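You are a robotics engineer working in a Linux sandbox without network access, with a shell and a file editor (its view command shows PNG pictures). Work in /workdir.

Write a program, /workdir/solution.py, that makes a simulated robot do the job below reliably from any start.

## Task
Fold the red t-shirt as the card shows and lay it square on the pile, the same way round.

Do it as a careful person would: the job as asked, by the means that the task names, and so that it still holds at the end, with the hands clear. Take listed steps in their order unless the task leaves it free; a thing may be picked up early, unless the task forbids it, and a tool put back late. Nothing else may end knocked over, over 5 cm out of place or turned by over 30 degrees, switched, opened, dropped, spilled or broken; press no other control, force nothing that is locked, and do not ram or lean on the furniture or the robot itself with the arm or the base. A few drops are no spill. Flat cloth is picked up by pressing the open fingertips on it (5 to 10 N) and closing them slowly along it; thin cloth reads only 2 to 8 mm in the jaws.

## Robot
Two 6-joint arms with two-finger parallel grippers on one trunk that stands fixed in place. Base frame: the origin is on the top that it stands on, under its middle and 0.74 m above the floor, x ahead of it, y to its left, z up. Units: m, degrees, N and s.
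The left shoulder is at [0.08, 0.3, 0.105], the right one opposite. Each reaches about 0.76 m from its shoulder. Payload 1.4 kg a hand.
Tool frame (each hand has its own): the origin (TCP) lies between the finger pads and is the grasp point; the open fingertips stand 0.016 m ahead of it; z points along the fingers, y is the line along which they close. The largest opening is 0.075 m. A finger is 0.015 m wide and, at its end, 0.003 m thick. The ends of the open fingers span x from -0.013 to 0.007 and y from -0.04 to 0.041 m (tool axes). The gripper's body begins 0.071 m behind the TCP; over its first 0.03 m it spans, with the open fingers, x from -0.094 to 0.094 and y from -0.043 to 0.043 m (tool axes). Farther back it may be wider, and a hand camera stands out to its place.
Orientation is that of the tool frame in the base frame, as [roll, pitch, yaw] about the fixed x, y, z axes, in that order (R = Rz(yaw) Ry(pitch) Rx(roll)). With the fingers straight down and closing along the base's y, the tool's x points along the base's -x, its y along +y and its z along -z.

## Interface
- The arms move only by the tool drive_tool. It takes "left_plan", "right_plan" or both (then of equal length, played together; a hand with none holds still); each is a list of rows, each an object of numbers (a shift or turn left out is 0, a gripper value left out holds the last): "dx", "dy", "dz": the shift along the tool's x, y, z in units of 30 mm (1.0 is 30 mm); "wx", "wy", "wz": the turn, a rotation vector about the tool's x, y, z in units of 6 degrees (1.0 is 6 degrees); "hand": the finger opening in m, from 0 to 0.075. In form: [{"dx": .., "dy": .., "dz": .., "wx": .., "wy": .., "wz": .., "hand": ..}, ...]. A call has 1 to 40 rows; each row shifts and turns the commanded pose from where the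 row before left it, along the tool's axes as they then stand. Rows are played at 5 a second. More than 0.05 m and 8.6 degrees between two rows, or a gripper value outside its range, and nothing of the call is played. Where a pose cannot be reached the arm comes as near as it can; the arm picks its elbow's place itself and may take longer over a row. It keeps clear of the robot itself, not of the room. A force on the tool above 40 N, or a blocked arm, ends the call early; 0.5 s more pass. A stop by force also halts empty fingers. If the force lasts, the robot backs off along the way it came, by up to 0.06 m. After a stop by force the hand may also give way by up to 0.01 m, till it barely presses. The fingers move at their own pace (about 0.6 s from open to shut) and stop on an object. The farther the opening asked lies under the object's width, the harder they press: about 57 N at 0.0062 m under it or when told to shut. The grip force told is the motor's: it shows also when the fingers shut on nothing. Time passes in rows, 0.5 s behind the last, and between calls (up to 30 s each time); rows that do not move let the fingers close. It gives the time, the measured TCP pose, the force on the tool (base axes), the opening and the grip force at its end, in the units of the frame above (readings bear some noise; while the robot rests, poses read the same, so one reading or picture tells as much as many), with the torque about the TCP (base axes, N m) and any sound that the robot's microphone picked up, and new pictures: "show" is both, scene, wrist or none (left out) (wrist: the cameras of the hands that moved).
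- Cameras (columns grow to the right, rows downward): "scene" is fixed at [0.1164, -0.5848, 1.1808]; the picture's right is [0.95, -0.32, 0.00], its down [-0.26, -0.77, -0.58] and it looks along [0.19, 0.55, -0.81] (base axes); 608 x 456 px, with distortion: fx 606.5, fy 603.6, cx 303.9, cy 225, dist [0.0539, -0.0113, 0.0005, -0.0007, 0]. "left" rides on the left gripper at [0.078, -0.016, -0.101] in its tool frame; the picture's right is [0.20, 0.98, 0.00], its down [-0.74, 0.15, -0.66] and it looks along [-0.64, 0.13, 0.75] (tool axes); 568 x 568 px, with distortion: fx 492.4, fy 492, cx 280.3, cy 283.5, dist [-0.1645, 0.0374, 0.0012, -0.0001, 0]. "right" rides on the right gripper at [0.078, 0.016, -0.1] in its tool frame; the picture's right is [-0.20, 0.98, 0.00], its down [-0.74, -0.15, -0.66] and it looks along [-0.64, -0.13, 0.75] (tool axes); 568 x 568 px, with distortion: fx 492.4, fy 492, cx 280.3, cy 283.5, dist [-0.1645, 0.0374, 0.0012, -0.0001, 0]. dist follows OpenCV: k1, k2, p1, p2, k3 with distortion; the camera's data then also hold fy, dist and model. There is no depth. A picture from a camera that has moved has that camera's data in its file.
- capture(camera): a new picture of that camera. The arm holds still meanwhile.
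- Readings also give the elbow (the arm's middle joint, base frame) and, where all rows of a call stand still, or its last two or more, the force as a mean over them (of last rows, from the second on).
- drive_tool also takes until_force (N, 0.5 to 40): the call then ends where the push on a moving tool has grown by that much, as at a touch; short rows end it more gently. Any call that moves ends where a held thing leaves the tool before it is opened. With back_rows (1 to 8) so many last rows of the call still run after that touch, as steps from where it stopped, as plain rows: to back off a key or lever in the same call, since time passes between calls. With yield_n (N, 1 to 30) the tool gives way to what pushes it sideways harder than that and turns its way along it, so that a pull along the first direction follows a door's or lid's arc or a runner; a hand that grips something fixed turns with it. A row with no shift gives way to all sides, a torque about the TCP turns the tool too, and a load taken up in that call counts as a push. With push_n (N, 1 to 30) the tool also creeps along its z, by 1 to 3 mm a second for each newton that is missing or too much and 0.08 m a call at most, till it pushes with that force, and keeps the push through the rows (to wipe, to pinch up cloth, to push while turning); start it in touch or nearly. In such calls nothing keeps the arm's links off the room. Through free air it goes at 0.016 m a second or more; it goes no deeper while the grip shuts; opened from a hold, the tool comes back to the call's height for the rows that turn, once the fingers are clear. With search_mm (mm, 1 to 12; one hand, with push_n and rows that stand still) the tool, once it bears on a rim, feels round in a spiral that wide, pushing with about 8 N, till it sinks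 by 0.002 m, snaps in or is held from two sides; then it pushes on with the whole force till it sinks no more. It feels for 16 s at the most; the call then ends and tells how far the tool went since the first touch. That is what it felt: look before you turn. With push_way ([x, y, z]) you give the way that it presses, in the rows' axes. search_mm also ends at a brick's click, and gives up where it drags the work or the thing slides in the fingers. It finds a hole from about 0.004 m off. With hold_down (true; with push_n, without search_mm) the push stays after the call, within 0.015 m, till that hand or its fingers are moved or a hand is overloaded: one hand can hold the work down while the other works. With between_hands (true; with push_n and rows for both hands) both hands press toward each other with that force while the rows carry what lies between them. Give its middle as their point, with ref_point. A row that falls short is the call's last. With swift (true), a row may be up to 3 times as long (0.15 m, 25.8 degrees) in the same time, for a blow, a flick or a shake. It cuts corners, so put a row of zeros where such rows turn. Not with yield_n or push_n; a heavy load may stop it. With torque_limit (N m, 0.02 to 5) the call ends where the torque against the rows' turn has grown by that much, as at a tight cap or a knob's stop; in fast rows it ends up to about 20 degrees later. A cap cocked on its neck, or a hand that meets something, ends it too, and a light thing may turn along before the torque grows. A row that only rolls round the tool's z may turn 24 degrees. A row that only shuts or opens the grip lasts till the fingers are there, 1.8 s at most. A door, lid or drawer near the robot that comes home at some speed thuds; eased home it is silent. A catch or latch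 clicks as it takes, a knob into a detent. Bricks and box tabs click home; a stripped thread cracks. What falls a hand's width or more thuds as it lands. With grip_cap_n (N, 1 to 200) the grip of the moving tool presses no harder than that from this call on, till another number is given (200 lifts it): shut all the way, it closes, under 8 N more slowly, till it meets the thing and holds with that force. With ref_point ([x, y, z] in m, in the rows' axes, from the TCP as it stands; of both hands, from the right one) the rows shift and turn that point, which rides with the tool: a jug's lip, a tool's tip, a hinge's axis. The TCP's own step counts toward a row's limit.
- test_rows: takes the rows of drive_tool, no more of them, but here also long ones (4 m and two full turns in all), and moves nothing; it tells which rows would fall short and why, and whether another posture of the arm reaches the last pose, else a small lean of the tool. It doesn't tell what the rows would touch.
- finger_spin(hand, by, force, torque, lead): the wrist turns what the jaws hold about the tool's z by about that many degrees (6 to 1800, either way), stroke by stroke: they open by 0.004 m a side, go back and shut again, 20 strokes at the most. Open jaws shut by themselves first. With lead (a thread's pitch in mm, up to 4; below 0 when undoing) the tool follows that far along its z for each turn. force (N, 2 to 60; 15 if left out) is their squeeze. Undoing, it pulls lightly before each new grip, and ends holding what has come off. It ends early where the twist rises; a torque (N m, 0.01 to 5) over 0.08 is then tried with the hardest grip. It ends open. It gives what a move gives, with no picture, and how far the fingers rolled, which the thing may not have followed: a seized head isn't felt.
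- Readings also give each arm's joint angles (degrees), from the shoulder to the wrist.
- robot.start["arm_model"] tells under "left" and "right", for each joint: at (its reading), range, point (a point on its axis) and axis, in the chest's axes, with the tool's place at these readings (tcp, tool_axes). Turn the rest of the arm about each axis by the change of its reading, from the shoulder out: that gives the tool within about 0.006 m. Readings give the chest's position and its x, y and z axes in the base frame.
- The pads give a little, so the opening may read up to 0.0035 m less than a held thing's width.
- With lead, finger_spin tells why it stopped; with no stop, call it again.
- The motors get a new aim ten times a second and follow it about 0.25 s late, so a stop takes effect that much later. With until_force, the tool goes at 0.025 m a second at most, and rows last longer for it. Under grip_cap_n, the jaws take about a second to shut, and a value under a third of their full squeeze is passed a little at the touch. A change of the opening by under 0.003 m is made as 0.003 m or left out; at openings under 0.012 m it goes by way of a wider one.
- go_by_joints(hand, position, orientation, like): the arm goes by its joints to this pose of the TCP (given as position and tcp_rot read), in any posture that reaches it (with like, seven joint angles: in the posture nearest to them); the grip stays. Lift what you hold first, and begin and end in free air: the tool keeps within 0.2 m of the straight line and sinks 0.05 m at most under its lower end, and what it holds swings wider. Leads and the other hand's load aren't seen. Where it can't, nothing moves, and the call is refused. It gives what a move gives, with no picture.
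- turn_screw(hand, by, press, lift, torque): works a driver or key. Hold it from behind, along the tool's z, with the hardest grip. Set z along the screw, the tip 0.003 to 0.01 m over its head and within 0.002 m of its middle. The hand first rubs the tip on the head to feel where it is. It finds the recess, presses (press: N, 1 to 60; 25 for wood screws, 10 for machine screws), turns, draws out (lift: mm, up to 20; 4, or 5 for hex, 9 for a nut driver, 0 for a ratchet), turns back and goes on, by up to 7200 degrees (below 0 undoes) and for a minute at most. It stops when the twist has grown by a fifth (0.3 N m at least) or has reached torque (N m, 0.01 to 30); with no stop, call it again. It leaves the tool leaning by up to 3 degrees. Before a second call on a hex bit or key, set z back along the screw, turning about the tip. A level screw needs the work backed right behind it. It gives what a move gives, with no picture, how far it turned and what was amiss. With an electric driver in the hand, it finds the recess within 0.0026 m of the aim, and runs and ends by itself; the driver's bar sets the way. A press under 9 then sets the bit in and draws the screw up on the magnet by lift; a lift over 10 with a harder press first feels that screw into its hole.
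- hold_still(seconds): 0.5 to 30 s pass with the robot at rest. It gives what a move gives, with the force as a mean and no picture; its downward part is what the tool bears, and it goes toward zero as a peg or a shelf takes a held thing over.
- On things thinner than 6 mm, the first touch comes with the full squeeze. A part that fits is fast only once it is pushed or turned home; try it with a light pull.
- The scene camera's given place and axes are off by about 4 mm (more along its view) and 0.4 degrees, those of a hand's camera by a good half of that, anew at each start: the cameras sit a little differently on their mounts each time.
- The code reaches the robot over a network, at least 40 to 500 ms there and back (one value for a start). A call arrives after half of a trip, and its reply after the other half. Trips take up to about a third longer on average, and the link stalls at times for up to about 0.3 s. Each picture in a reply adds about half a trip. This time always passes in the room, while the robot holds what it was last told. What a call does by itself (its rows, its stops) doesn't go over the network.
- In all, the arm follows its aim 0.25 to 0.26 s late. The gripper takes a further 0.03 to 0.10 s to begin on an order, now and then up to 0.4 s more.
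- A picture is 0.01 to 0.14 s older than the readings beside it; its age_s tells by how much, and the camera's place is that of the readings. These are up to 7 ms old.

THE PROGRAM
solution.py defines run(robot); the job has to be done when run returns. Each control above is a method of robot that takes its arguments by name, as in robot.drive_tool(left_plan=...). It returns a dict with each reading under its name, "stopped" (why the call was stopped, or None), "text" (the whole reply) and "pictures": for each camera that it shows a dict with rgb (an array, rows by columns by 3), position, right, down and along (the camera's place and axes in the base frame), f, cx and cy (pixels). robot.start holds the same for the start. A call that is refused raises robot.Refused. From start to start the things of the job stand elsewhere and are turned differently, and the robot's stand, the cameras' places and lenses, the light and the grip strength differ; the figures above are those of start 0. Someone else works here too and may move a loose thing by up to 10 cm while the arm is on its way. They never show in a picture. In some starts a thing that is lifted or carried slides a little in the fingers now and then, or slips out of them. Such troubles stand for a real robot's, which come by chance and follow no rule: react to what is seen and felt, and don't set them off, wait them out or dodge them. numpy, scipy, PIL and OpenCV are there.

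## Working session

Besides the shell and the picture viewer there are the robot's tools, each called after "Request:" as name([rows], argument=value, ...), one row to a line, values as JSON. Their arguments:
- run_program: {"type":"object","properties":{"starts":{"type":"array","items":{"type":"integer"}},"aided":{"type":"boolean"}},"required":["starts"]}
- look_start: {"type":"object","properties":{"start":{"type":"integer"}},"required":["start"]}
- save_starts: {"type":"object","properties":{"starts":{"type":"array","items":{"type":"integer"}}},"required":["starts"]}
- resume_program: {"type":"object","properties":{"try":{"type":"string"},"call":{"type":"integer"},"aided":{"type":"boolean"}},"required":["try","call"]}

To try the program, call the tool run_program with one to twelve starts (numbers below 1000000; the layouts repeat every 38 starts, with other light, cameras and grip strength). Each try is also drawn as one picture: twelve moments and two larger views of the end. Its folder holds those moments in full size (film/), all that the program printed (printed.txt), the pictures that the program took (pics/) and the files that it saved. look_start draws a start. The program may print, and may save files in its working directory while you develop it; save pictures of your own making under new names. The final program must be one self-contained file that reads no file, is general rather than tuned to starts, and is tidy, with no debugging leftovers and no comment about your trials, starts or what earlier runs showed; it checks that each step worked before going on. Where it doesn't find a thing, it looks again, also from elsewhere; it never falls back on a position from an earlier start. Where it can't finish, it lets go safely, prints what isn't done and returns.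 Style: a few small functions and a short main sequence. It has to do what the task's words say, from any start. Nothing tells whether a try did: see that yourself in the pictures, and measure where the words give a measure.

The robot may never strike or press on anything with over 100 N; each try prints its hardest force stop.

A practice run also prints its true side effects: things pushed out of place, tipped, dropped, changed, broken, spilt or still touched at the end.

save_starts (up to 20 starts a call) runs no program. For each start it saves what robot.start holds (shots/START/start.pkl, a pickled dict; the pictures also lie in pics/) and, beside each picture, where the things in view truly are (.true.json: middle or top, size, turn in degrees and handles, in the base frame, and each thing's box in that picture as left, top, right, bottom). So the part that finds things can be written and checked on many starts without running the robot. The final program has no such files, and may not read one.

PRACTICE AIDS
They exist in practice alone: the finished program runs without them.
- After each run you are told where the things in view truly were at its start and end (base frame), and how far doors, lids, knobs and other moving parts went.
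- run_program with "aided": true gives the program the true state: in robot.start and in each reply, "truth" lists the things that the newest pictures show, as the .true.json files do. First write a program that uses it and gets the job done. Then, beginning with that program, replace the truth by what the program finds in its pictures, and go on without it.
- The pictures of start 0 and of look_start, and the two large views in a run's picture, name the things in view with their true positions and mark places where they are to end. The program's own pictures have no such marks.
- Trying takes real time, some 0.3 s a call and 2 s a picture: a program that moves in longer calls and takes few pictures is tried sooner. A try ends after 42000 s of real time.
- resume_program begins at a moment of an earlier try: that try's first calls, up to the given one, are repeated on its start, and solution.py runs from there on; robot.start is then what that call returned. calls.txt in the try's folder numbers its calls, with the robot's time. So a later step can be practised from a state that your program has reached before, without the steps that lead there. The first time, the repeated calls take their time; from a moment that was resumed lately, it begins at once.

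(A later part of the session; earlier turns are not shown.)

View /workdir/tmp/t.png

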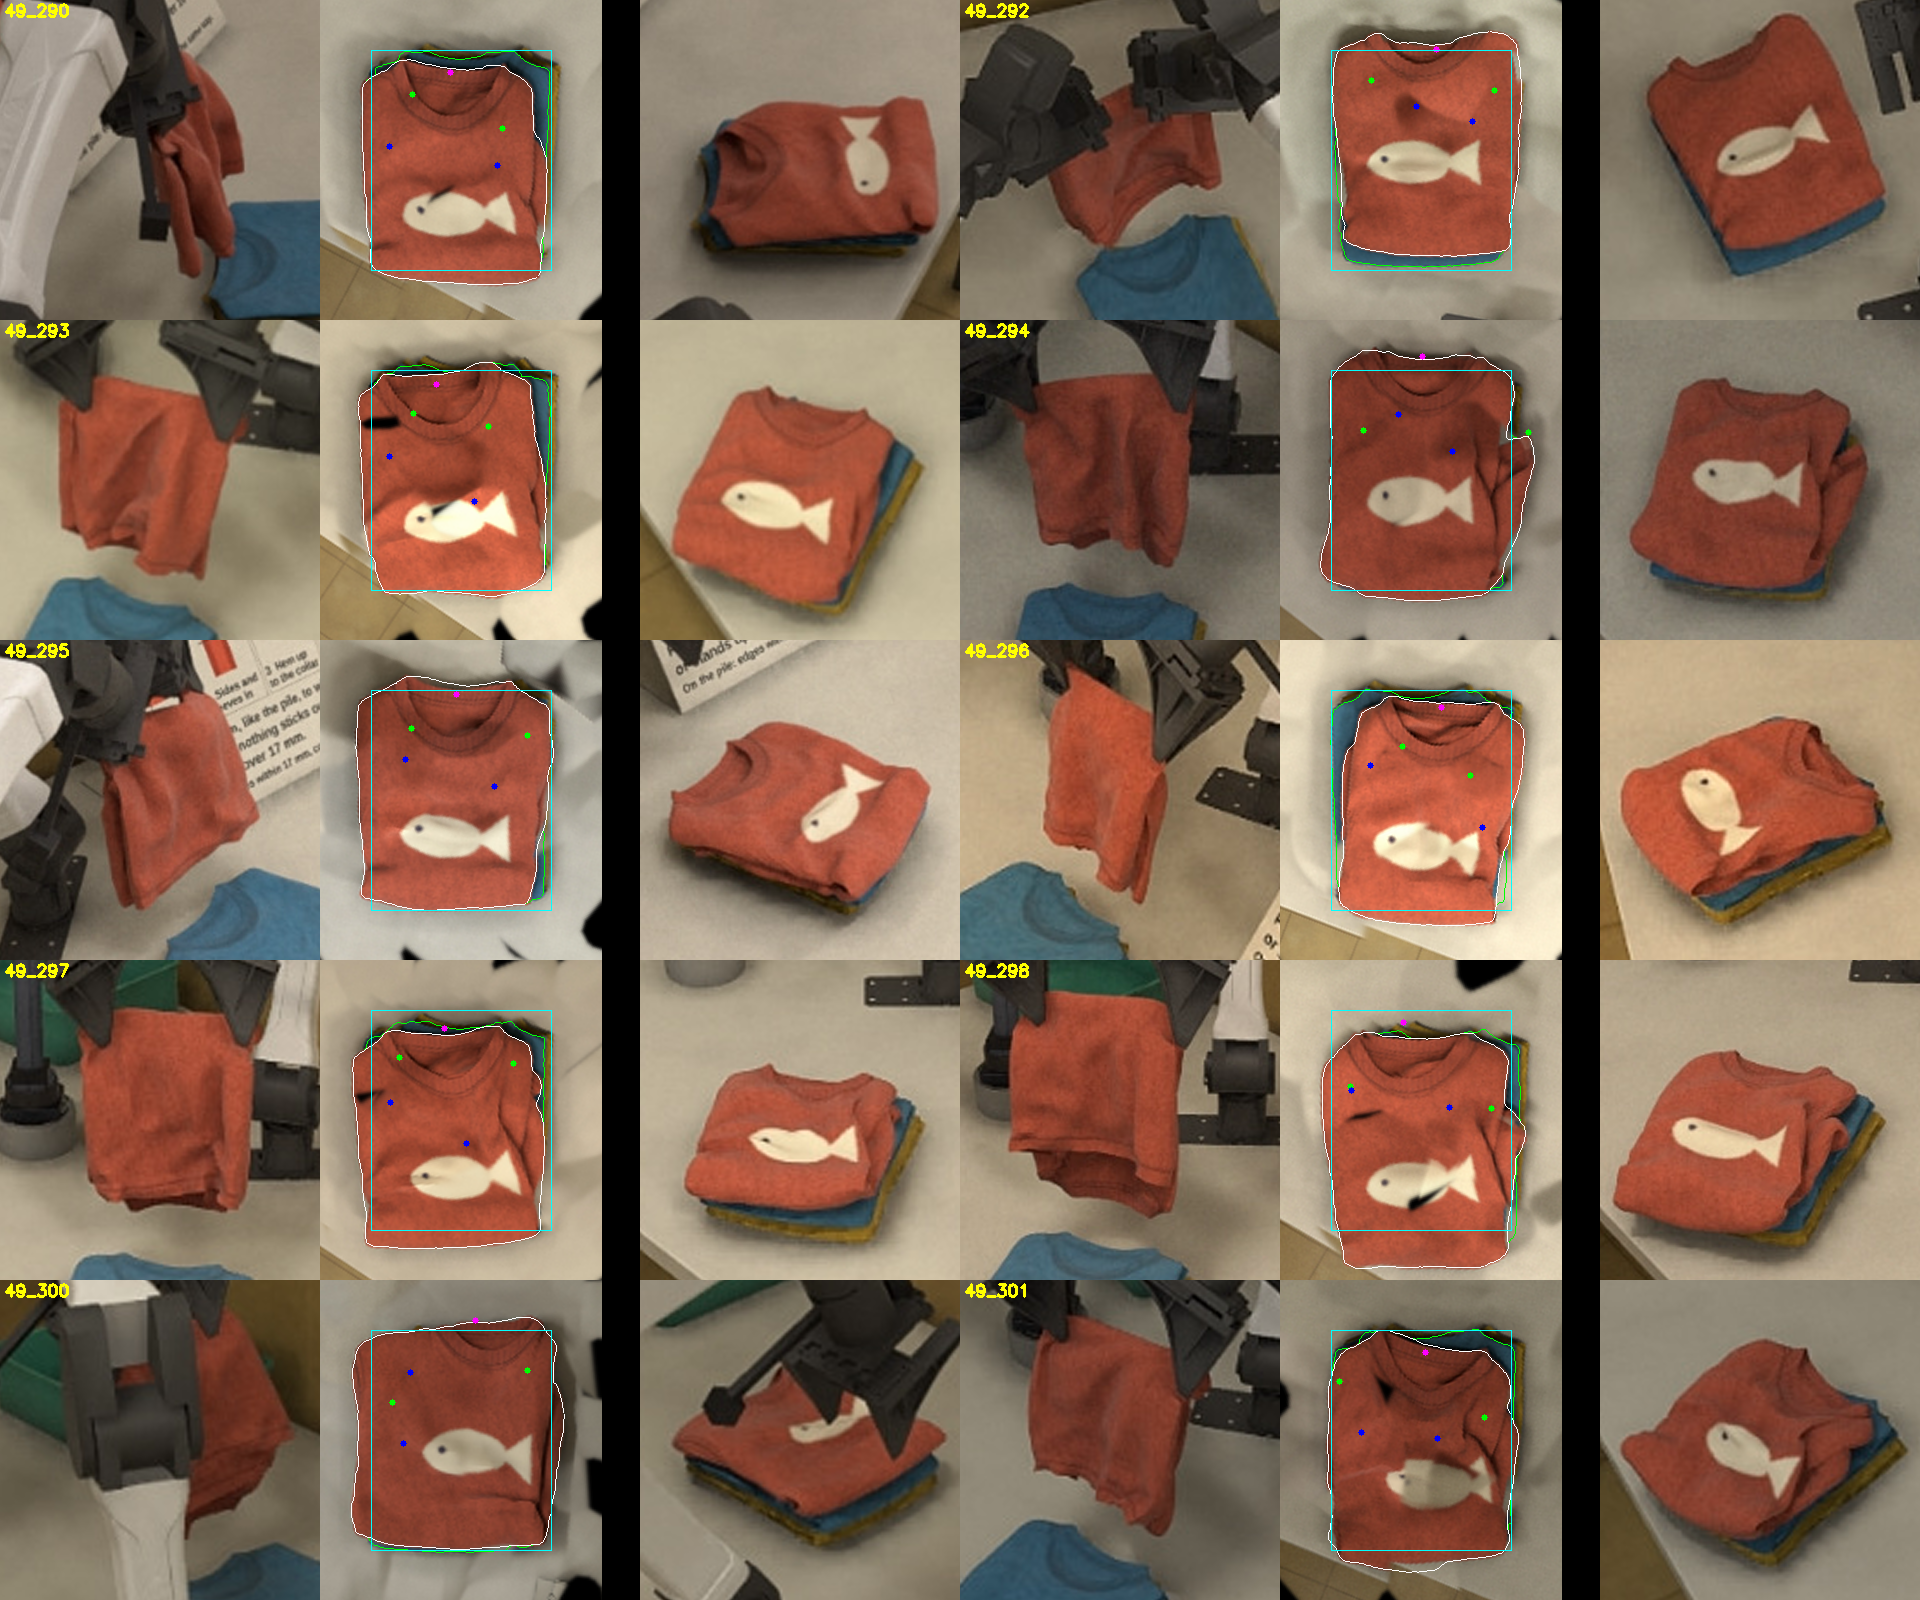

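```bash
cd /workdir/dev; ls; wc -l parts/*.py
```

```text
E3.py
E4.py
__pycache__
all4.sh
c10.py
c11.py
c12.py
c13.py
c4.py
c5.py
c6.py
c7.py
c8.py
c9.py
cal.py
cal2.py
cal3.py
col.py
d1.py
d2.py
d3.py
dry.py
ed.py
edges.py
ev.py
ex.py
fake.py
fk2.py
fk3.py
fk4.py
harness.py
hf.py
job.py
k3.py
kin.py
kin2.py
lay.py
ld.py
lib.py
lv.py
m3.py
mkflip.sh
mot.py
mot2.py
old1
parts
place.py
plan.py
pr.py
pr2.py
q.py
rm.py
rp.py
rz.py
s.py
see.py
sp.py
sq.py
sv.py
t1.py
t10.py
t11.py
t12.py
t13.py
t14.py
t15.py
t16.py
t17.py
t18.py
t19.py
t2.py
t20.py
t21.py
t22.py
t23.py
t24.py
t25.py
t26.py
t27.py
t28.py
t29.py
t3.py
t30.py
t31.py
t32.py
t33.py
t34.py
t35.py
t36.py
t4.py
t40.py
t41.py
t42.py
t43.py
t44.py
t45.py
t46.py
t47.py
t48.py
t49.py
t5.py
t50.py
t51.py
t52.py
t53.py
t54.py
t55.py
t56.py
t57.py
t58.py
t59.py
t6.py
t60.py
t61.py
t62.py
t63.py
t64.py
t65.py
t66.py
t67.py
t68.py
t69.py
t7.py
t70.py
t71.py
t72.py
t73.py
t74.py
t75.py
t76.py
t77.py
t78.py
t79.py
t8.py
t80.py
t81.py
t82.py
t83.py
t84.py
t85.py
t86.py
t87.py
t88.py
t89.py
t9.py
t90.py
t91.py
t92.py
t93.py
tp.py
troom.py
tv.py
util.py
vw.py
x_end.py
x_flip.py
x_full.py
x_half.py
x_log.py
x_percept.py
x_pile.py
x_res.py
x_short.py
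  399 parts/a_base.py
  127 parts/b_cal.py
  182 parts/c_see.py
  125 parts/d_room.py
  205 parts/e_plan.py
  400 parts/f_shirt.py
  215 parts/g_moves.py
  274 parts/h_job.py
 1927 total
```

```bash
cd /workdir/dev; cat parts/h_job.py
```

```text
# ----------------------------------------------------------------------------------------------------- the job

def far_corners(room, shirt, trail, by_hem):
    """The two corners of the shirt that are most likely its cuffs, and the directions in which they point.

    In a heap they lie far apart, away from the collar, which sticks out most. After a lay by the hem they stick
    out sideways. After any other lay, one is the corner that trailed and the other lies farthest from it.
    """
    points, outward, angles = shirt.tips()
    if len(points) < 3:
        (points, outward), angles = along(shirt.rim, 0.05), 0
    apart = norm(points[:, None] - points)
    doubt = room.crowding(points[:, None], 0.015) / 30 + angles / 1500
    worth = -least_strain(np.stack(np.broadcast_arrays(points[:, None], points), 2)[:, :, None]) / 300 - (apart < 0.1)
    if not trail.any():
        doubt += apart[at(depth_in(shirt.depth > 0.05), points).argmin()] < 0.08
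    elif by_hem:
        doubt += dot(points - shirt.centre, trail) < -0.03
    else:
        worth[(dot(points, trail) + worth.max(1) - doubt).argmax()] += 1
    both = list(np.unravel_index((worth + apart - doubt - doubt[:, None]).argmax(), worth.shape))
    return points[both], outward[both]


def lay_by_corners(arms, room, shirt, by_hem):
    corners, outward = far_corners(room, shirt, arms.trail, by_hem)
    order = left_first(corners[None])
    grips, yaw = (corners - 0.013 * outward)[order], bearing(outward)[order]
    hang_and_lay(arms, room, shirt, grips, yaw, open_lay(room, grips, yaw), opening=0.04, slack=45, lag=0.025)


def lay_by_hem(arms, room, shirt, corners):
    """Takes little cloth, with the fingers turned so that the hem's very edge is taut: else the hem rolls over."""
    corners = corners[left_first(corners[None])]
    across = bearing(corners[0] - corners[1])
    side = np.sign(wrap(bearing(shirt.centre - corners[1]) - across))
    inward, yaw = toward(across + 90 * side), across + side * np.array([-15, 15])
    grips = np.array([shirt.edge(point, inward) + 0.006 * inward
                      for point in narrowed(corners, norm(corners[0] - corners[1]) - 0.05)])
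    hang_and_lay(arms, room, shirt, grips, yaw, flat_lay(room, grips, yaw), opening=0.04)


def spread_out(arms, room):
    """Hangs the shirt from far corners until its hem shows, and lays it flat by the hem."""
    hem_lays = tries = 0
    for _ in range(14):
        shirt, tries = survey(arms, room), tries + 1
        frame = hem_lays and flat_frame(shirt)
        if frame:
            return shirt, *frame
        hem = hem_corners(shirt, arms.trail) if hem_lays < 2 and tries < 3 else None
        with may_miss(arms, Failed):
            if hem is not None:
                lay_by_hem(arms, room, shirt, hem)
            elif tries < 5:
                lay_by_corners(arms, room, shirt, hem_lays > 0)
            else:
                heap_up(arms, room, shirt, CELLS[shirt.depth > 0.015], 0)
            hem_lays, tries = 0 if hem is None else hem_lays + 1, 0
    raise Failed("the shirt would not lie flat")


def lay_over(arms, room, shirt, pose, line, side):
    """Hangs the shirt from the line of a side fold and lays it on its other face, with that side folded in."""
    inward = toward(pose[2] + np.array([180, 0]))[::side]
    edge = np.array([shirt.edge(point, way) for point, way in zip(put(pose, line), inward)])
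    grips = edge + np.array([[0.02], [HEM_GRIP]])[::side] * inward
    lay = put(room.strips[side][1], laying_sideways(side))
    hang_and_lay(arms, room, shirt, grips, pose[2], lay, opening=(0.036, 0.045)[::side])


@persistent
def turn_flat_shirt(arms, room):
    """Spreads the shirt and turns it over once; returns the side that is folded in and whether it is face down."""
    shirt, pose, hem = spread_out(arms, room)
    side = min(room.strips, key=lambda s: room.strips[s][0] + first_cost(room, put(pose, fold_line(hem, s))))
    lay_over(arms, room, shirt, pose, fold_line(hem, side), side)
    return side, shows_print(shirt)


def fold_sides(arms, room, side, face_down):
    """Turns the shirt over till it is face down with one side folded in well, then folds in the other side."""
    for _ in range(5):
        shirt = survey(arms, room)
        pose, middle = half_frame(shirt, side)
        face_down = face_down and not shows_print(shirt)
        with may_miss(arms):
            if face_down and abs(middle) < 0.02 and is_even(shirt, pose, side):
                return fold_second_side(arms, room, shirt, pose, side, np.clip(middle, 0, 0.008))
            border = shirt.border(pose, -side, [HEM_GRIP - LENGTH])[0]
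            lay_over(arms, room, shirt, pose, fold_line(-LENGTH, side, border, middle), side)
            face_down = not face_down
    raise Failed("the first side would not fold in evenly")


def fold_second_side(arms, room, shirt, pose, side, wider):
    """Folds the hem's corner and the sleeve over; returns the pose of the strip."""
    hem = shirt.extreme(pose, (-1, -side), x=(-1, -0.3)) + vec(0.018)
    cuff = shirt.extreme(pose, (0.3, -side), x=(-0.25, 1)) + vec(-0.018, side * 0.01)
    fold = np.array([vec(0, -side * y) for y in (min(STRIP, -side * hem[1] - 0.058), STRIP + wider)])

    def land(points):
        return put(pose, local(pose, points) * [1, -1, 1] + 2 * fold + 0.008 * UP)

    fold_over(arms, room, shirt, put(pose, [hem, cuff]), toward(pose[2] + 90 * side), land, 0.1, 0.9)
    return shifted(pose, 0, -side * wider / 2)


@persistent
def fold_hem(arms, room, near):
    """Folds the hem up to the collar; returns the pose of the packet."""
    shirt = survey(arms, room, 0.006)
    xs = np.linspace(0.03 - LENGTH, -0.05, 10)
    left, right = shirt.border(near, 1, xs), shirt.border(near, -1, xs)
    slope, offset = np.polyfit(xs, (left - right) / 2, 1)
    strip = shifted(near, 0, offset, np.degrees(slope))
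    if np.abs(local(strip, shirt.rim)[:, 1]).max() > STRIP + 0.022 or (left + right).min() < 2 * STRIP - 0.05:
        raise Failed("the sides are not folded in straight")
    corners = np.array([shirt.extreme(strip, (-1, side)) - vec(0, 0.02 * side) for side in (1, -1)])
    top = shirt.extreme(strip, (1, 0))[0]
    crease = top - PILE_SIZE[0] - 0.013
    land = put(strip, (corners - corners.mean(0)) * [0, 1, 0] + vec(2 * crease - corners[:, 0].mean() - BITE, 0, 0.02))
    fold_over(arms, room, shirt, put(strip, corners), toward(strip[2]), lambda _: land, 0.13, 0.45, range(-40, 41, 20))
    return shifted(strip, top - PILE_SIZE[0] / 2)


def bring(arms, room, look, plan_move, near, goal, within):
    """Slides the packet or the pile until it lies within (distance, angle) of the goal; returns its pose."""
    for _ in range(9):
        shape, near, _ = look(arms, room, near)
        if look is not find_packet:
            room.pile = near
        there = norm(level(near - goal)) < within[0] and abs(wrap(near[2] - goal[2])) < within[1]
        move = None if there else plan_move(room, near, goal)
        if move is None:
            return near
        with may_miss(arms, Failed):
            press_on(arms, shape, move.path, move.opening, move.force)
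            if look is not find_packet:
                room.home, room.pile = room.own_place(), move.end
            slide(arms, move.path, move.force)
            near = move.end
    raise Failed("a folded shirt would not slide into place")


@persistent
def turn_over(arms, room, near):
    """Lifts the packet by its fold and lays it on the pile, on its other face."""
    views = overhead_views(arms, room, find_pile(arms, room, room.pile)[1], PILE_TOP)
    room.pile = pile_frame(Shape(views, is_blue, 0.035, doubt=1))
    room.keep_off(room.pile)
    shirt, pose, size = find_packet(arms, room, near)
    fold = [shirt.edge(put(pose, vec(-size[0] / 2, y)), toward(pose[2])) for y in (FLIP_GRIP, -FLIP_GRIP)]
    pose = shifted(pose, local(pose, np.mean(fold, 0))[0] + PILE_SIZE[0] / 2)
    path = plan_flip(room, put(pose, FLIP_LIFT), put(shifted(room.pile, *-room.drift), FLIP_LAY))
    pinch(arms, shirt, path, 0.062, 8)
    for first, last, speed in ((2, 7, 0.12), (7, 9, 0.1), (9, -2, 0.1)):
        carry(arms, path, first, last, speed)
    let_go(arms, path, 0.032)


def pat_smooth(arms, room, shirt, pose, allowed):
    """Pats the shirt down where it stands higher above the pile than allowed; returns whether it did anywhere."""
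    cells = put(pose, np.stack(np.meshgrid(np.arange(-0.12, 0.12, 0.001), np.arange(-0.1, 0.1, 0.001)), -1))
    heights, sure = relief(shirt.views, cells, PILE_TOP + np.arange(0, 0.06, 0.002))
    heights = cv2.GaussianBlur((heights - PILE_TOP) * (sure > 0.2) * (shirt.inside(cells) > 0.012), (0, 0), 3)
    for pats in range(5):
        if heights.max() < allowed:
            return pats > 0
        bump = cells.reshape(-1, 3)[heights.argmax()]
        heights[norm(cells - bump) < 0.04] = 0
        path = plan_either(room, bump + (PILE_TOP + np.array([[0.012], [0.013]])) * UP, np.full(2, pose[2] + 90), 0, 0)
        with may_miss(arms):
            press_on(arms, shirt, path, 0.03, 0)
            arms.go(path.step(0, speed=0.15))
            arms.park()
    return True


def smooth_and_check(arms, room, pose, tolerance):
    for allowed in (0.031, 0.035, None):
        shirt = Shape(overhead_views(arms, room, pose, STACK_TOP), is_red, STACK_TOP, doubt=9)
        if not (allowed and pat_smooth(arms, room, shirt, pose, allowed)):
            return check_neat(shirt, pose, tolerance)


def stack(arms, room, packet, tolerance):
    """Draws the pile within reach of both hands and turns the packet over onto it."""
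    room.pile = find_pile(arms, room, room.pile)[1]
    for _ in range(3):
        spot, dock = flip_places(room, packet)
        packet = bring(arms, room, find_packet, plan_slide, packet, spot, (0.02, 10))
        room.keep_off(packet)
        pile = bring(arms, room, find_pile, plan_tow, room.pile, dock, (0.03, 180))
        if abs(wrap(pile - dock)[2]) < 15 and too_near(packet, pile) < 30:
            break
    turn_over(arms, room, packet)
    shirt, pose, size = find_packet(arms, room, room.pile, PILE_TOP)
    room.drift = room.drift + 0.5 * vec(0, local(room.pile, pose)[1], wrap(pose[2] - room.pile[2]))
    check_covers(shirt, pose, size)
    smooth_and_check(arms, room, pose, tolerance)


def push_home(arms, room):
    room.keep_off()
    pose = bring(arms, room, find_stack, plan_push, room.pile, room.home, (0.015, 12))
    if norm(local(room.home, pose)) > 0.045 or abs(wrap(pose[2] - room.home[2])) > 28:
        raise Failed("the pile is not back in its place")
    pat_smooth(arms, room, *find_stack(arms, room, pose)[:2], 0.033)


def take_off_pile(arms, room):
    """Lays the shirt on the table, if any of it lies on the pile."""
    for _ in range(4):
        room.keep_off(room.pile)
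        shirt = find(arms, room, close_views(arms, room, vec(*room.pile[:2], PILE_TOP), 3), is_red, PILE_TOP)
        depth = np.minimum(shirt.depth, -beyond(room.pile, PILE_SIZE, CELLS))
        if depth.max() < 0.015:
            return
        with may_miss(arms):
            heap_up(arms, room, shirt, CELLS[depth >= min(depth.max(), 0.05)], PILE_TOP)
    raise Failed("the shirt would not come off the pile")


def prepare(arms):
    """Calibrates the arms, charts the room, draws the pile aside if it is in the way, and chooses where to work."""
    if arms.room:
        take_off_pile(arms, arms.room)
    arms.park()
    room = arms.room = Room(*calibrate(arms), earlier=arms.room)
    room.pile = find_pile(arms, room, room.pile)[1]
    room.keep_off()
    bring(arms, room, find_pile, plan_tow, room.pile, out_of_the_way(room), (0.03, 180))
    room.keep_off(room.pile)
    room.strips = {side: strip_place(room, side) for side in (1, -1)}
    return room


def fold_and_stack(arms, tolerance):
    room = prepare(arms)
    side, face_down = turn_flat_shirt(arms, room)
    strip = fold_sides(arms, room, side, face_down)
    packet = fold_hem(arms, room, strip)
    stack(arms, room, packet, tolerance)
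    if room.home is not None:
        push_home(arms, room)


def put_pile_back(arms, room):
    take_off_pile(arms, room)
    room.keep_off()
    bring(arms, room, find_pile, plan_tow, room.pile, room.home, (0.025, 180))


def succeeds(job, arms, *known):
    """Whether a job gets done; where it doesn't, the hands let go."""
    try:
        job(arms, *known)
        return True
    except Failed as trouble:
        print("Letting go:", trouble)
        put_down(arms)
        return False


def run(robot):
    arms = Arms(robot)
    if any(succeeds(fold_and_stack, arms, tolerance) for tolerance in TOLERANCES):
        print("The shirt is folded and lies on the pile.")
        return
    print("Not done: the shirt does not lie neatly folded on the pile.")
    room = arms.room
    if room and room.home is not None and not any(succeeds(job, arms, room) for job in (push_home, put_pile_back)):
        print("Not done: the pile is not back in its place.")
```

```bash
cd /workdir/dev; cat parts/a_base.py
```

```text
"""Fold the red t-shirt as the card shows and lay it square on the pile, the same way round.

Units are metres and degrees. A pose on the table is (x, y, angle). A shirt's frame has its origin in the middle
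of the neck line and its x axis from the hem to the collar; a folded shirt's origin is its middle.
"""
import re
from contextlib import contextmanager, suppress
from dataclasses import dataclass

import cv2
import numpy as np
from scipy import ndimage
from scipy.spatial import cKDTree
from scipy.spatial.transform import Rotation

UP = np.array([0, 0, 1.0])
# For each attempt, by how much the shirt's size and edges may differ from the pile's. The last is the task's limit.
TOLERANCES = np.linspace(0.02, 0.025, 7)


class Failed(Exception):
    """A step did not leave the shirt as it should."""


class Missed(Failed):
    """A step did not get hold of the shirt, which still lies as it did."""


# ---------------------------------------------------------------------------------------------------- geometry

def vec(x, y=0.0, z=0.0):
    return np.array([x, y, z], float)


def dot(a, b):
    return (a * b).sum(-1)


def norm(v):
    return np.linalg.norm(v, axis=-1)


def unit(v):
    return v / np.maximum(norm(v), 1e-9)[..., None]


def level(v):
    return v * [1, 1, 0]


def wrap(angle):
    return (angle + 180) % 360 - 180


def toward(angle):
    a = np.radians(angle)
    return np.stack([np.cos(a), np.sin(a), np.zeros_like(a)], -1)


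def bearing(v):
    return np.degrees(np.arctan2(v[..., 1], v[..., 0]))


def turn(axis, angle=1.0):
    v = np.asarray(axis) * np.radians(angle)[..., None]
    return Rotation.from_rotvec(v.reshape(-1, 3)).as_matrix().reshape(v.shape[:-1] + (3, 3))


def put(pose, points):
    """Points given in the frame of a pose (or of many poses), in the base frame."""
    p = np.asarray(points, float)
    g = np.reshape(pose, np.shape(pose)[:-1] + (1,) * (p.ndim - 1) + (3,))
    c, s = np.cos(np.radians(g[..., 2])), np.sin(np.radians(g[..., 2]))
    x, y = g[..., 0] + c * p[..., 0] - s * p[..., 1], g[..., 1] + s * p[..., 0] + c * p[..., 1]
    return np.stack([x, y, 0 * x + (p[..., 2] if p.shape[-1] == 3 else 0)], -1)


def local(pose, points):
    """Points of the base frame, in the frame of a pose."""
    return put((0, 0, -pose[2]), points[..., :2] - pose[:2])


def shifted(pose, x, y=0.0, angle=0.0):
    return np.r_[put(pose, (x, y))[:2], wrap(pose[2] + angle)]


def off_line(p, a, b):
    """Distance of p from the segment ab."""
    d = b - a
    return norm(p - a - d * np.clip(dot(p - a, d) / (dot(d, d) + 1e-9), 0, 1)[..., None])


def excess(x, scale):
    """A cost that is nil up to zero and rises steeply past scale."""
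    return (np.maximum(x, 0) / scale) ** 3


def grid(*axes):
    return np.stack(np.meshgrid(*axes), -1).reshape(-1, len(axes)).astype(float)


# -------------------------------------------------------------------------------------------------- kinematics

HANDS = ("left", "right")
SIDE = {"left": 1, "right": -1}
BASE = {hand: vec(0.06, 0.3 * SIDE[hand], 0.105) for hand in HANDS}
UPPER_ARM, FOREARM, CRANK = 0.264, 0.2522, 13.76
LOW, HIGH = np.array([-145, -37, 14, -88, -88, -118.0]), np.array([145, 118, 175, 88, 88, 118.0])
TIP = vec(-0.003, 0, 0.016)
HAND_BALLS = np.array([(0, y, -0.016, 0.015) for y in (-0.025, 0.025)]
                      + [(-0.007, y, -0.056, 0.025) for y in (-0.025, 0.025)]
                      + [(x, y, -0.101, 0.02) for x in (-0.075, -0.027, 0.023, 0.081) for y in (-0.025, 0.025)]
                      + [(0.085, 0, -0.121, 0.03), (-0.041, 0, -0.141, 0.035), (-0.041, 0, -0.181, 0.035)])
RADII = np.array([0.02, 0.02, 0.027, 0.027] + [0.02] * 4 + [0.016] * 4 + [0.025, 0.033, 0.037]
                 + [0.04, 0.035, 0.05, 0.042, 0.04, 0.04, 0.042, 0.056, 0.04, 0.04, 0.042, 0.055, 0.045])


def tool(yaw, tilt=0.0):
    """Orientation with the fingers down, closing across yaw and tilted toward it."""
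    return turn(UP, yaw) @ turn([0, -1, 0], tilt) @ np.diag([-1.0, 1, -1])


def chain(hand, q):
    """Fingertip place, tool axes, and (shoulder, elbow, forearm end, wrist, wrist axis, elbow axis)."""
    out, across = toward(q[..., 0]), toward(q[..., 0] + 90)
    _, lift, bend, pitch, swing, roll = np.moveaxis(np.radians(q), -1, 0)[..., None]

    def link(angle):
        return np.sin(angle) * out + np.cos(angle) * UP

    slope = lift + bend + pitch
    shoulder = BASE[hand] + 0.02 * out
    elbow = shoulder + UPPER_ARM * link(lift)
    end = elbow + FOREARM * link(lift + bend - np.radians(CRANK))
    wrist, normal = end + 0.075 * link(slope), link(slope + np.pi / 2)
    z = np.cos(swing) * link(slope) + np.sin(swing) * across
    x = np.cos(roll) * normal + np.sin(roll) * np.cross(z, normal)
    axes = np.stack([x, np.cross(z, x), z], -1)
    return wrist + 0.181 * z + 0.041 * x, axes, (shoulder, elbow, end, wrist, normal, across)


def joints_for(hand, tip, axes, offset=0.0, counted=6):
    """Joint angles for a fingertip pose, and the margin of the counted joints to the arm's limits."""
    x, z = axes[..., 0], axes[..., 2]
    wrist = tip - 0.181 * z - 0.041 * x - BASE[hand]
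    out, across = toward(bearing(wrist)), toward(bearing(wrist) + 90)
    slope = (np.arctan2(dot(z, out), z[..., 2]) + 0.4 * np.pi) % (2 * np.pi) - 0.4 * np.pi
    normal = np.cos(slope)[..., None] * out - np.sin(slope)[..., None] * UP
    u, v = dot(wrist, out) - 0.02 - 0.075 * np.sin(slope), wrist[..., 2] - 0.075 * np.cos(slope)
    knee = np.arccos(np.clip((u * u + v * v - UPPER_ARM ** 2 - FOREARM ** 2) / (2 * UPPER_ARM * FOREARM), -1, 1))
    lift = np.arctan2(u, v) - np.arctan2(FOREARM * np.sin(knee), UPPER_ARM + FOREARM * np.cos(knee))
    bend = knee + np.radians(CRANK)
    swing = np.arcsin(np.clip(dot(z, across), -1, 1))
    roll = np.arctan2(dot(np.cross(normal, x), z), dot(normal, x))
    q = np.degrees(np.stack([np.radians(bearing(wrist)), lift, bend, slope - lift - bend, swing, roll], -1))
    margin = np.minimum(q - offset - LOW, HIGH - q + offset)[..., :counted].min(-1)
    return q, np.minimum(margin, (UPPER_ARM + FOREARM - np.hypot(u, v)) * 500)


def reach(hand, tip, axes, offset=0.0):
    """Joint angles for a pose, with the tool tilted no more than the arm needs."""
    tilts = np.array(sorted(np.arange(-40, 125.0), key=abs))
    q, margin = joints_for(hand, tip, turn(unit(np.cross(tip - BASE[hand], UP)), tilts) @ axes, offset, 5)
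    return np.clip(q[np.argmax(np.minimum(margin, 4) - np.abs(tilts) / 20)], LOW + offset + 2, HIGH + offset - 2)


def balls(hand, q):
    """Centres of the balls (see RADII) that cover the hand and the arm."""
    tip, axes, (shoulder, elbow, end, wrist, normal, _) = chain(hand, q)
    arm = ([wrist - 0.065 * normal, wrist - 0.05 * normal + (end - wrist) * 2 / 3]
           + [end + (elbow - end) * f for f in np.linspace(0, 1, 6)]
           + [shoulder + (elbow - shoulder) * f for f in (0.75, 0.5, 0.25, 0)] + [BASE[hand] - 0.06 * UP + 0 * tip])
    held = tip[..., None, :] + HAND_BALLS[:, :3] @ np.swapaxes(axes, -1, -2)
    return np.concatenate([held, np.stack(arm, -2)], -2).astype(np.float32)


def gap(a, b):
    """Clearance between the balls of the two arms."""
    a, b = a[..., :26, :], b[..., :26, :]
    square = dot(a, a)[..., None] + dot(b, b)[..., None, :] - 2 * a @ np.swapaxes(b, -1, -2)
    return (np.sqrt(np.abs(square)) - RADII[:26, None] - RADII[:26]).min((-1, -2))


def own_gap(b):
    """Clearance of an arm's balls from the trunk, the arms' feet and its own upper arm."""
    x, y, z = b[..., 0], np.abs(b[..., 1]), b[..., 2]
    trunk = np.minimum(np.hypot(x, y) - 0.016, np.sqrt(x * x + y * y + (z - 0.02) ** 2) - 0.066) - RADII
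    feet = np.sqrt((x - 0.06) ** 2 + (y - np.clip(y, 0.23, 0.37)) ** 2 + z * z) - 0.056 - RADII
    arm = norm(b[..., :15, None, :] - b[..., None, -5:, :]) - RADII[:15, None] - RADII[-5:]
    return np.min([trunk.min(-1), feet[..., :15].min(-1), arm.min((-1, -2))], 0)


def levers(hand, q, back=0.0):
    """Each joint's lever for a downward force at the fingertips, or a little back from them."""
    tip, axes, (shoulder, elbow, end, wrist, normal, across) = chain(hand, q)
    pivots = ((shoulder, UP), (shoulder, across), (elbow, across), (end, across), (wrist, -normal), (wrist, axes[:, 2]))
    point = tip + (wrist + 0.06 * axes[:, 2] - tip) * back
    return np.array([dot(np.cross(point - origin, -UP), axis) for origin, axis in pivots])


def sag(hand, q):
    """How far the joints give under the hand's weight, unseen by their motors."""
    return levers(hand, q, 1.0) * [0, 1.8 * np.sin(np.radians(q[0])) ** 2, 0, 3.6, 10.8, 0]


def posed(hand, q, errors):
    """True fingertip pose at the read joint angles q."""
    tip, axes, _ = chain(hand, q + errors[:6] + sag(hand, q))
    return tip + vec(*errors[12:]), axes


# ------------------------------------------------------------------------------------------------------ motion

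FRICTION = np.array([0.4, 0.9, 0.6, 0.6, 0.55, 0.45])
PLAY = np.array([0.14, 0.03, 0.03, 0.05, 0.07, 0.11])
STIFFNESS = np.array([80, 80, 80, 30, 10, 10.0])
PARKED = np.array([0, -35, 110, 75, 0, 0.0])


@dataclass
class Step:
    """goals gives each hand joint angles, a (tip, axes) pair to go to in a line, or None to stay.

    opening is one for all of these hands, or one for each.
    """
    goals: dict
    opening: float = None
    speed: float = 0.25
    spin: float = 80
    rows: int = 0
    press: float = 0


class Arms:
    """Drives both arms to true poses, making up for the joints' friction, give and calibration errors.

    trail points from where the hands last let go of the shirt to where its free end lies; it is zero for a heap.
    """

    def __init__(self, robot):
        self.robot, self.reply, self.room, self.adrift, self.trail = robot, robot.start, None, set(), vec(0)
        self.q, self.sent, self.way, self.push, self.optics = {}, {}, {}, {}, {}
        self.errors = {hand: np.zeros(14) for hand in HANDS}
        for hand in HANDS:
            self.sync(hand)

    def read(self, hand):
        return (np.delete(self.reply[hand + "_joint angles"], 2) - [0, 0, 0, 0, 90, 0]) * signs(hand)

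    def sync(self, hand):
        self.q[hand], self.way[hand], self.push[hand] = self.read(hand), np.zeros(6), 0.0
        self.sent[hand] = chain(hand, self.q[hand])[:2]

    def angles(self, hand):
        return self.read(hand) - PLAY * self.way[hand]

    def pose(self, hand):
        return posed(hand, self.angles(hand), self.errors[hand])

    def span(self):
        return norm(self.pose("left")[0] - self.pose("right")[0])

    def holds(self, hand):
        return 0.001 < self.reply[hand + "_opening"] < 0.018

    def solve(self, hand, tip, axes):
        q = reach(hand, tip - vec(*self.errors[hand][12:]), axes, self.errors[hand][:6])
        return q - self.errors[hand][:6] - sag(hand, q)

    def path(self, hand, goal):
        """Joint angles as a function of the share of the way to the goal."""
        q = self.q[hand]
        if not isinstance(goal, tuple):
            return lambda share: q + (np.clip(goal, LOW + 1, HIGH - 1) - q) * share
        tip, axes = posed(hand, q, self.errors[hand])
        end = posed(hand, self.solve(hand, *goal), self.errors[hand])[1]
        swing = Rotation.from_matrix(end @ axes.T).as_rotvec(degrees=True)
        return lambda share: self.solve(hand, tip + (goal[0] - tip) * share, turn(swing, share) @ axes)

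    def command(self, hand, q):
        """The pose to command so that the joints come to rest at q."""
        give = np.degrees(self.push[hand] * levers(hand, q) / STIFFNESS)
        return chain(hand, q + FRICTION * self.way[hand] + give)[:2]

    def aims(self, step, hands):
        """Yields, row by row, the pose and the opening that each hand is told during a step."""
        paths = {hand: self.path(hand, goal) for hand, goal in step.goals.items() if goal is not None}
        count = max([step.rows or rows_needed(hand, path, step) for hand, path in paths.items()], default=1)
        openings = dict(zip(step.goals, np.broadcast_to(step.opening, len(step.goals))))
        for i in range(count):
            for hand, path in paths.items():
                q = path((i + 1) / count)
                self.way[hand] = np.clip(self.way[hand] + (q - self.q[hand]) / 0.7, -1, 1)
                self.push[hand] += (step.press - self.push[hand]) / (count - i)
                self.q[hand] = q
            yield {hand: (*self.command(hand, self.q[hand]), openings.pop(hand, None)) for hand in hands}

    def give_up(self, trouble):
        for hand in HANDS:
            self.sync(hand)
        self.adrift = set(HANDS)
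        raise Failed(trouble)

    def play(self, aims, show):
        """Plays aims in one call, which a row that falls short ends; returns how many were played."""
        plans = {hand + "_plan": rows_for(self.sent[hand], [aim[hand] for aim in aims]) for hand in aims[0]}
        swift = any(too_long(row) for rows in plans.values() for row in rows)
        try:
            self.reply = self.robot.drive_tool(**plans, swift=swift, show=show)
        except self.robot.Refused as refusal:
            self.give_up(str(refusal))
        if self.reply["stopped"]:
            self.give_up(self.reply["stopped"])
        short = dict(re.findall(r"(left|right) hand out of reach.*?row (\d+)", self.reply["text"]))
        played = min(map(int, short.values()), default=len(aims))
        for hand, aim in aims[played - 1].items():
            self.sent[hand] = self.command(hand, self.read(hand)) if hand in short else aim[:2]
        self.adrift.update(short)
        return played

    def go(self, *steps, show="none"):
        """Plays the steps; raises Failed if the arms did not get to their end."""
        hands = [hand for hand in HANDS if any(hand in step.goals for step in steps)]
        aims = [aim for step in steps for aim in self.aims(step, hands)]
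        while aims:
            aims = aims[self.play(aims[:40], show):]
        if any(norm(chain(hand, self.q[hand])[0] - self.sent[hand][0]) > 0.05 for hand in self.adrift):
            self.give_up("a pose was out of reach")

    def anchor(self, hand):
        """Sets the hand's command anew, as rows only shift it."""
        tip, axes = self.sent[hand]
        like = np.insert(self.q[hand] * signs(hand) + [0, 0, 0, 0, 90, 0], 2, 0)
        with suppress(self.robot.Refused):
            self.reply = self.robot.go_by_joints(
                hand=hand, position=(tip - axes @ TIP).tolist(), like=like.tolist(),
                orientation=Rotation.from_matrix(axes).as_euler("xyz", degrees=True).tolist())
            self.adrift.remove(hand)

    def travel(self, goals, opening=None, show="none"):
        """Goes to joint angles, round the things of the room once that is known."""
        vias = [detours(self.room, self.q, goals)] if self.room else []
        self.go(*[Step(stage, opening) for stage in vias + [goals]], show=show)

    def park(self, hands=HANDS):
        self.travel(dict.fromkeys(hands, PARKED), 0.075)
        for hand in sorted(self.adrift.intersection(hands)):
            self.anchor(hand)

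    def view(self, hand):
        """The hand's newest picture with the camera's true place."""
        picture = self.reply["pictures"][hand]
        tip, axes = chain(hand, self.read(hand))[:2]
        camera = np.array([picture["right"], picture["down"], picture["along"]]).T
        return self.placed({**picture, "hand": hand, "q": self.angles(hand),
                            "mount": (axes.T @ (picture["position"] - tip), axes.T @ camera)})

    def placed(self, view):
        eye, axes = camera_pose(view, self.errors[view["hand"]])
        return {**view, "eye": eye, "axes": axes, **self.optics.get(view["hand"], {})}

    def tour(self, hand, postures):
        """Takes a picture at each posture and parks the arm again."""
        views = []
        for q in postures:
            self.travel({hand: q}, show="wrist")
            views.append(self.view(hand))
        self.park([hand])
        return views


def signs(hand):
    return np.array([-SIDE[hand], 1, 1, 1, SIDE[hand], -SIDE[hand]])


def rows_for(start, aims):
    """The rows of drive_tool that take a hand's command from its start through the aims."""
    rows = []
    for (tip, axes, *_), (new_tip, new_axes, opening) in zip([start] + aims, aims):
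        shift = axes.T @ (new_tip - new_axes @ TIP - tip) + TIP
        numbers = np.r_[shift / 0.03, Rotation.from_matrix(axes.T @ new_axes).as_rotvec(degrees=True) / 6]
        rows.append(dict(zip(("dx", "dy", "dz", "wx", "wy", "wz"), numbers.tolist())))
        if opening is not None:
            rows[-1]["hand"] = float(opening)
    return rows


def rows_needed(hand, path, step):
    tips, axes, _ = chain(hand, np.array([path(share) for share in np.linspace(0, 1, 7)]))
    turns = np.degrees(Rotation.from_matrix(np.swapaxes(axes[:-1], 1, 2) @ axes[1:]).magnitude())
    seconds = 6 * max(norm(np.diff(tips, axis=0)).max() / step.speed, turns.max() / step.spin)
    return max(1, int(np.ceil(5 * seconds - 1e-6)))


def too_long(row):
    """Whether a row needs drive_tool's swift mode."""
    return bool(norm([row["dx"], row["dy"], row["dz"]]) > 1.65 or norm([row["wx"], row["wy"], row["wz"]]) > 1.41)
```

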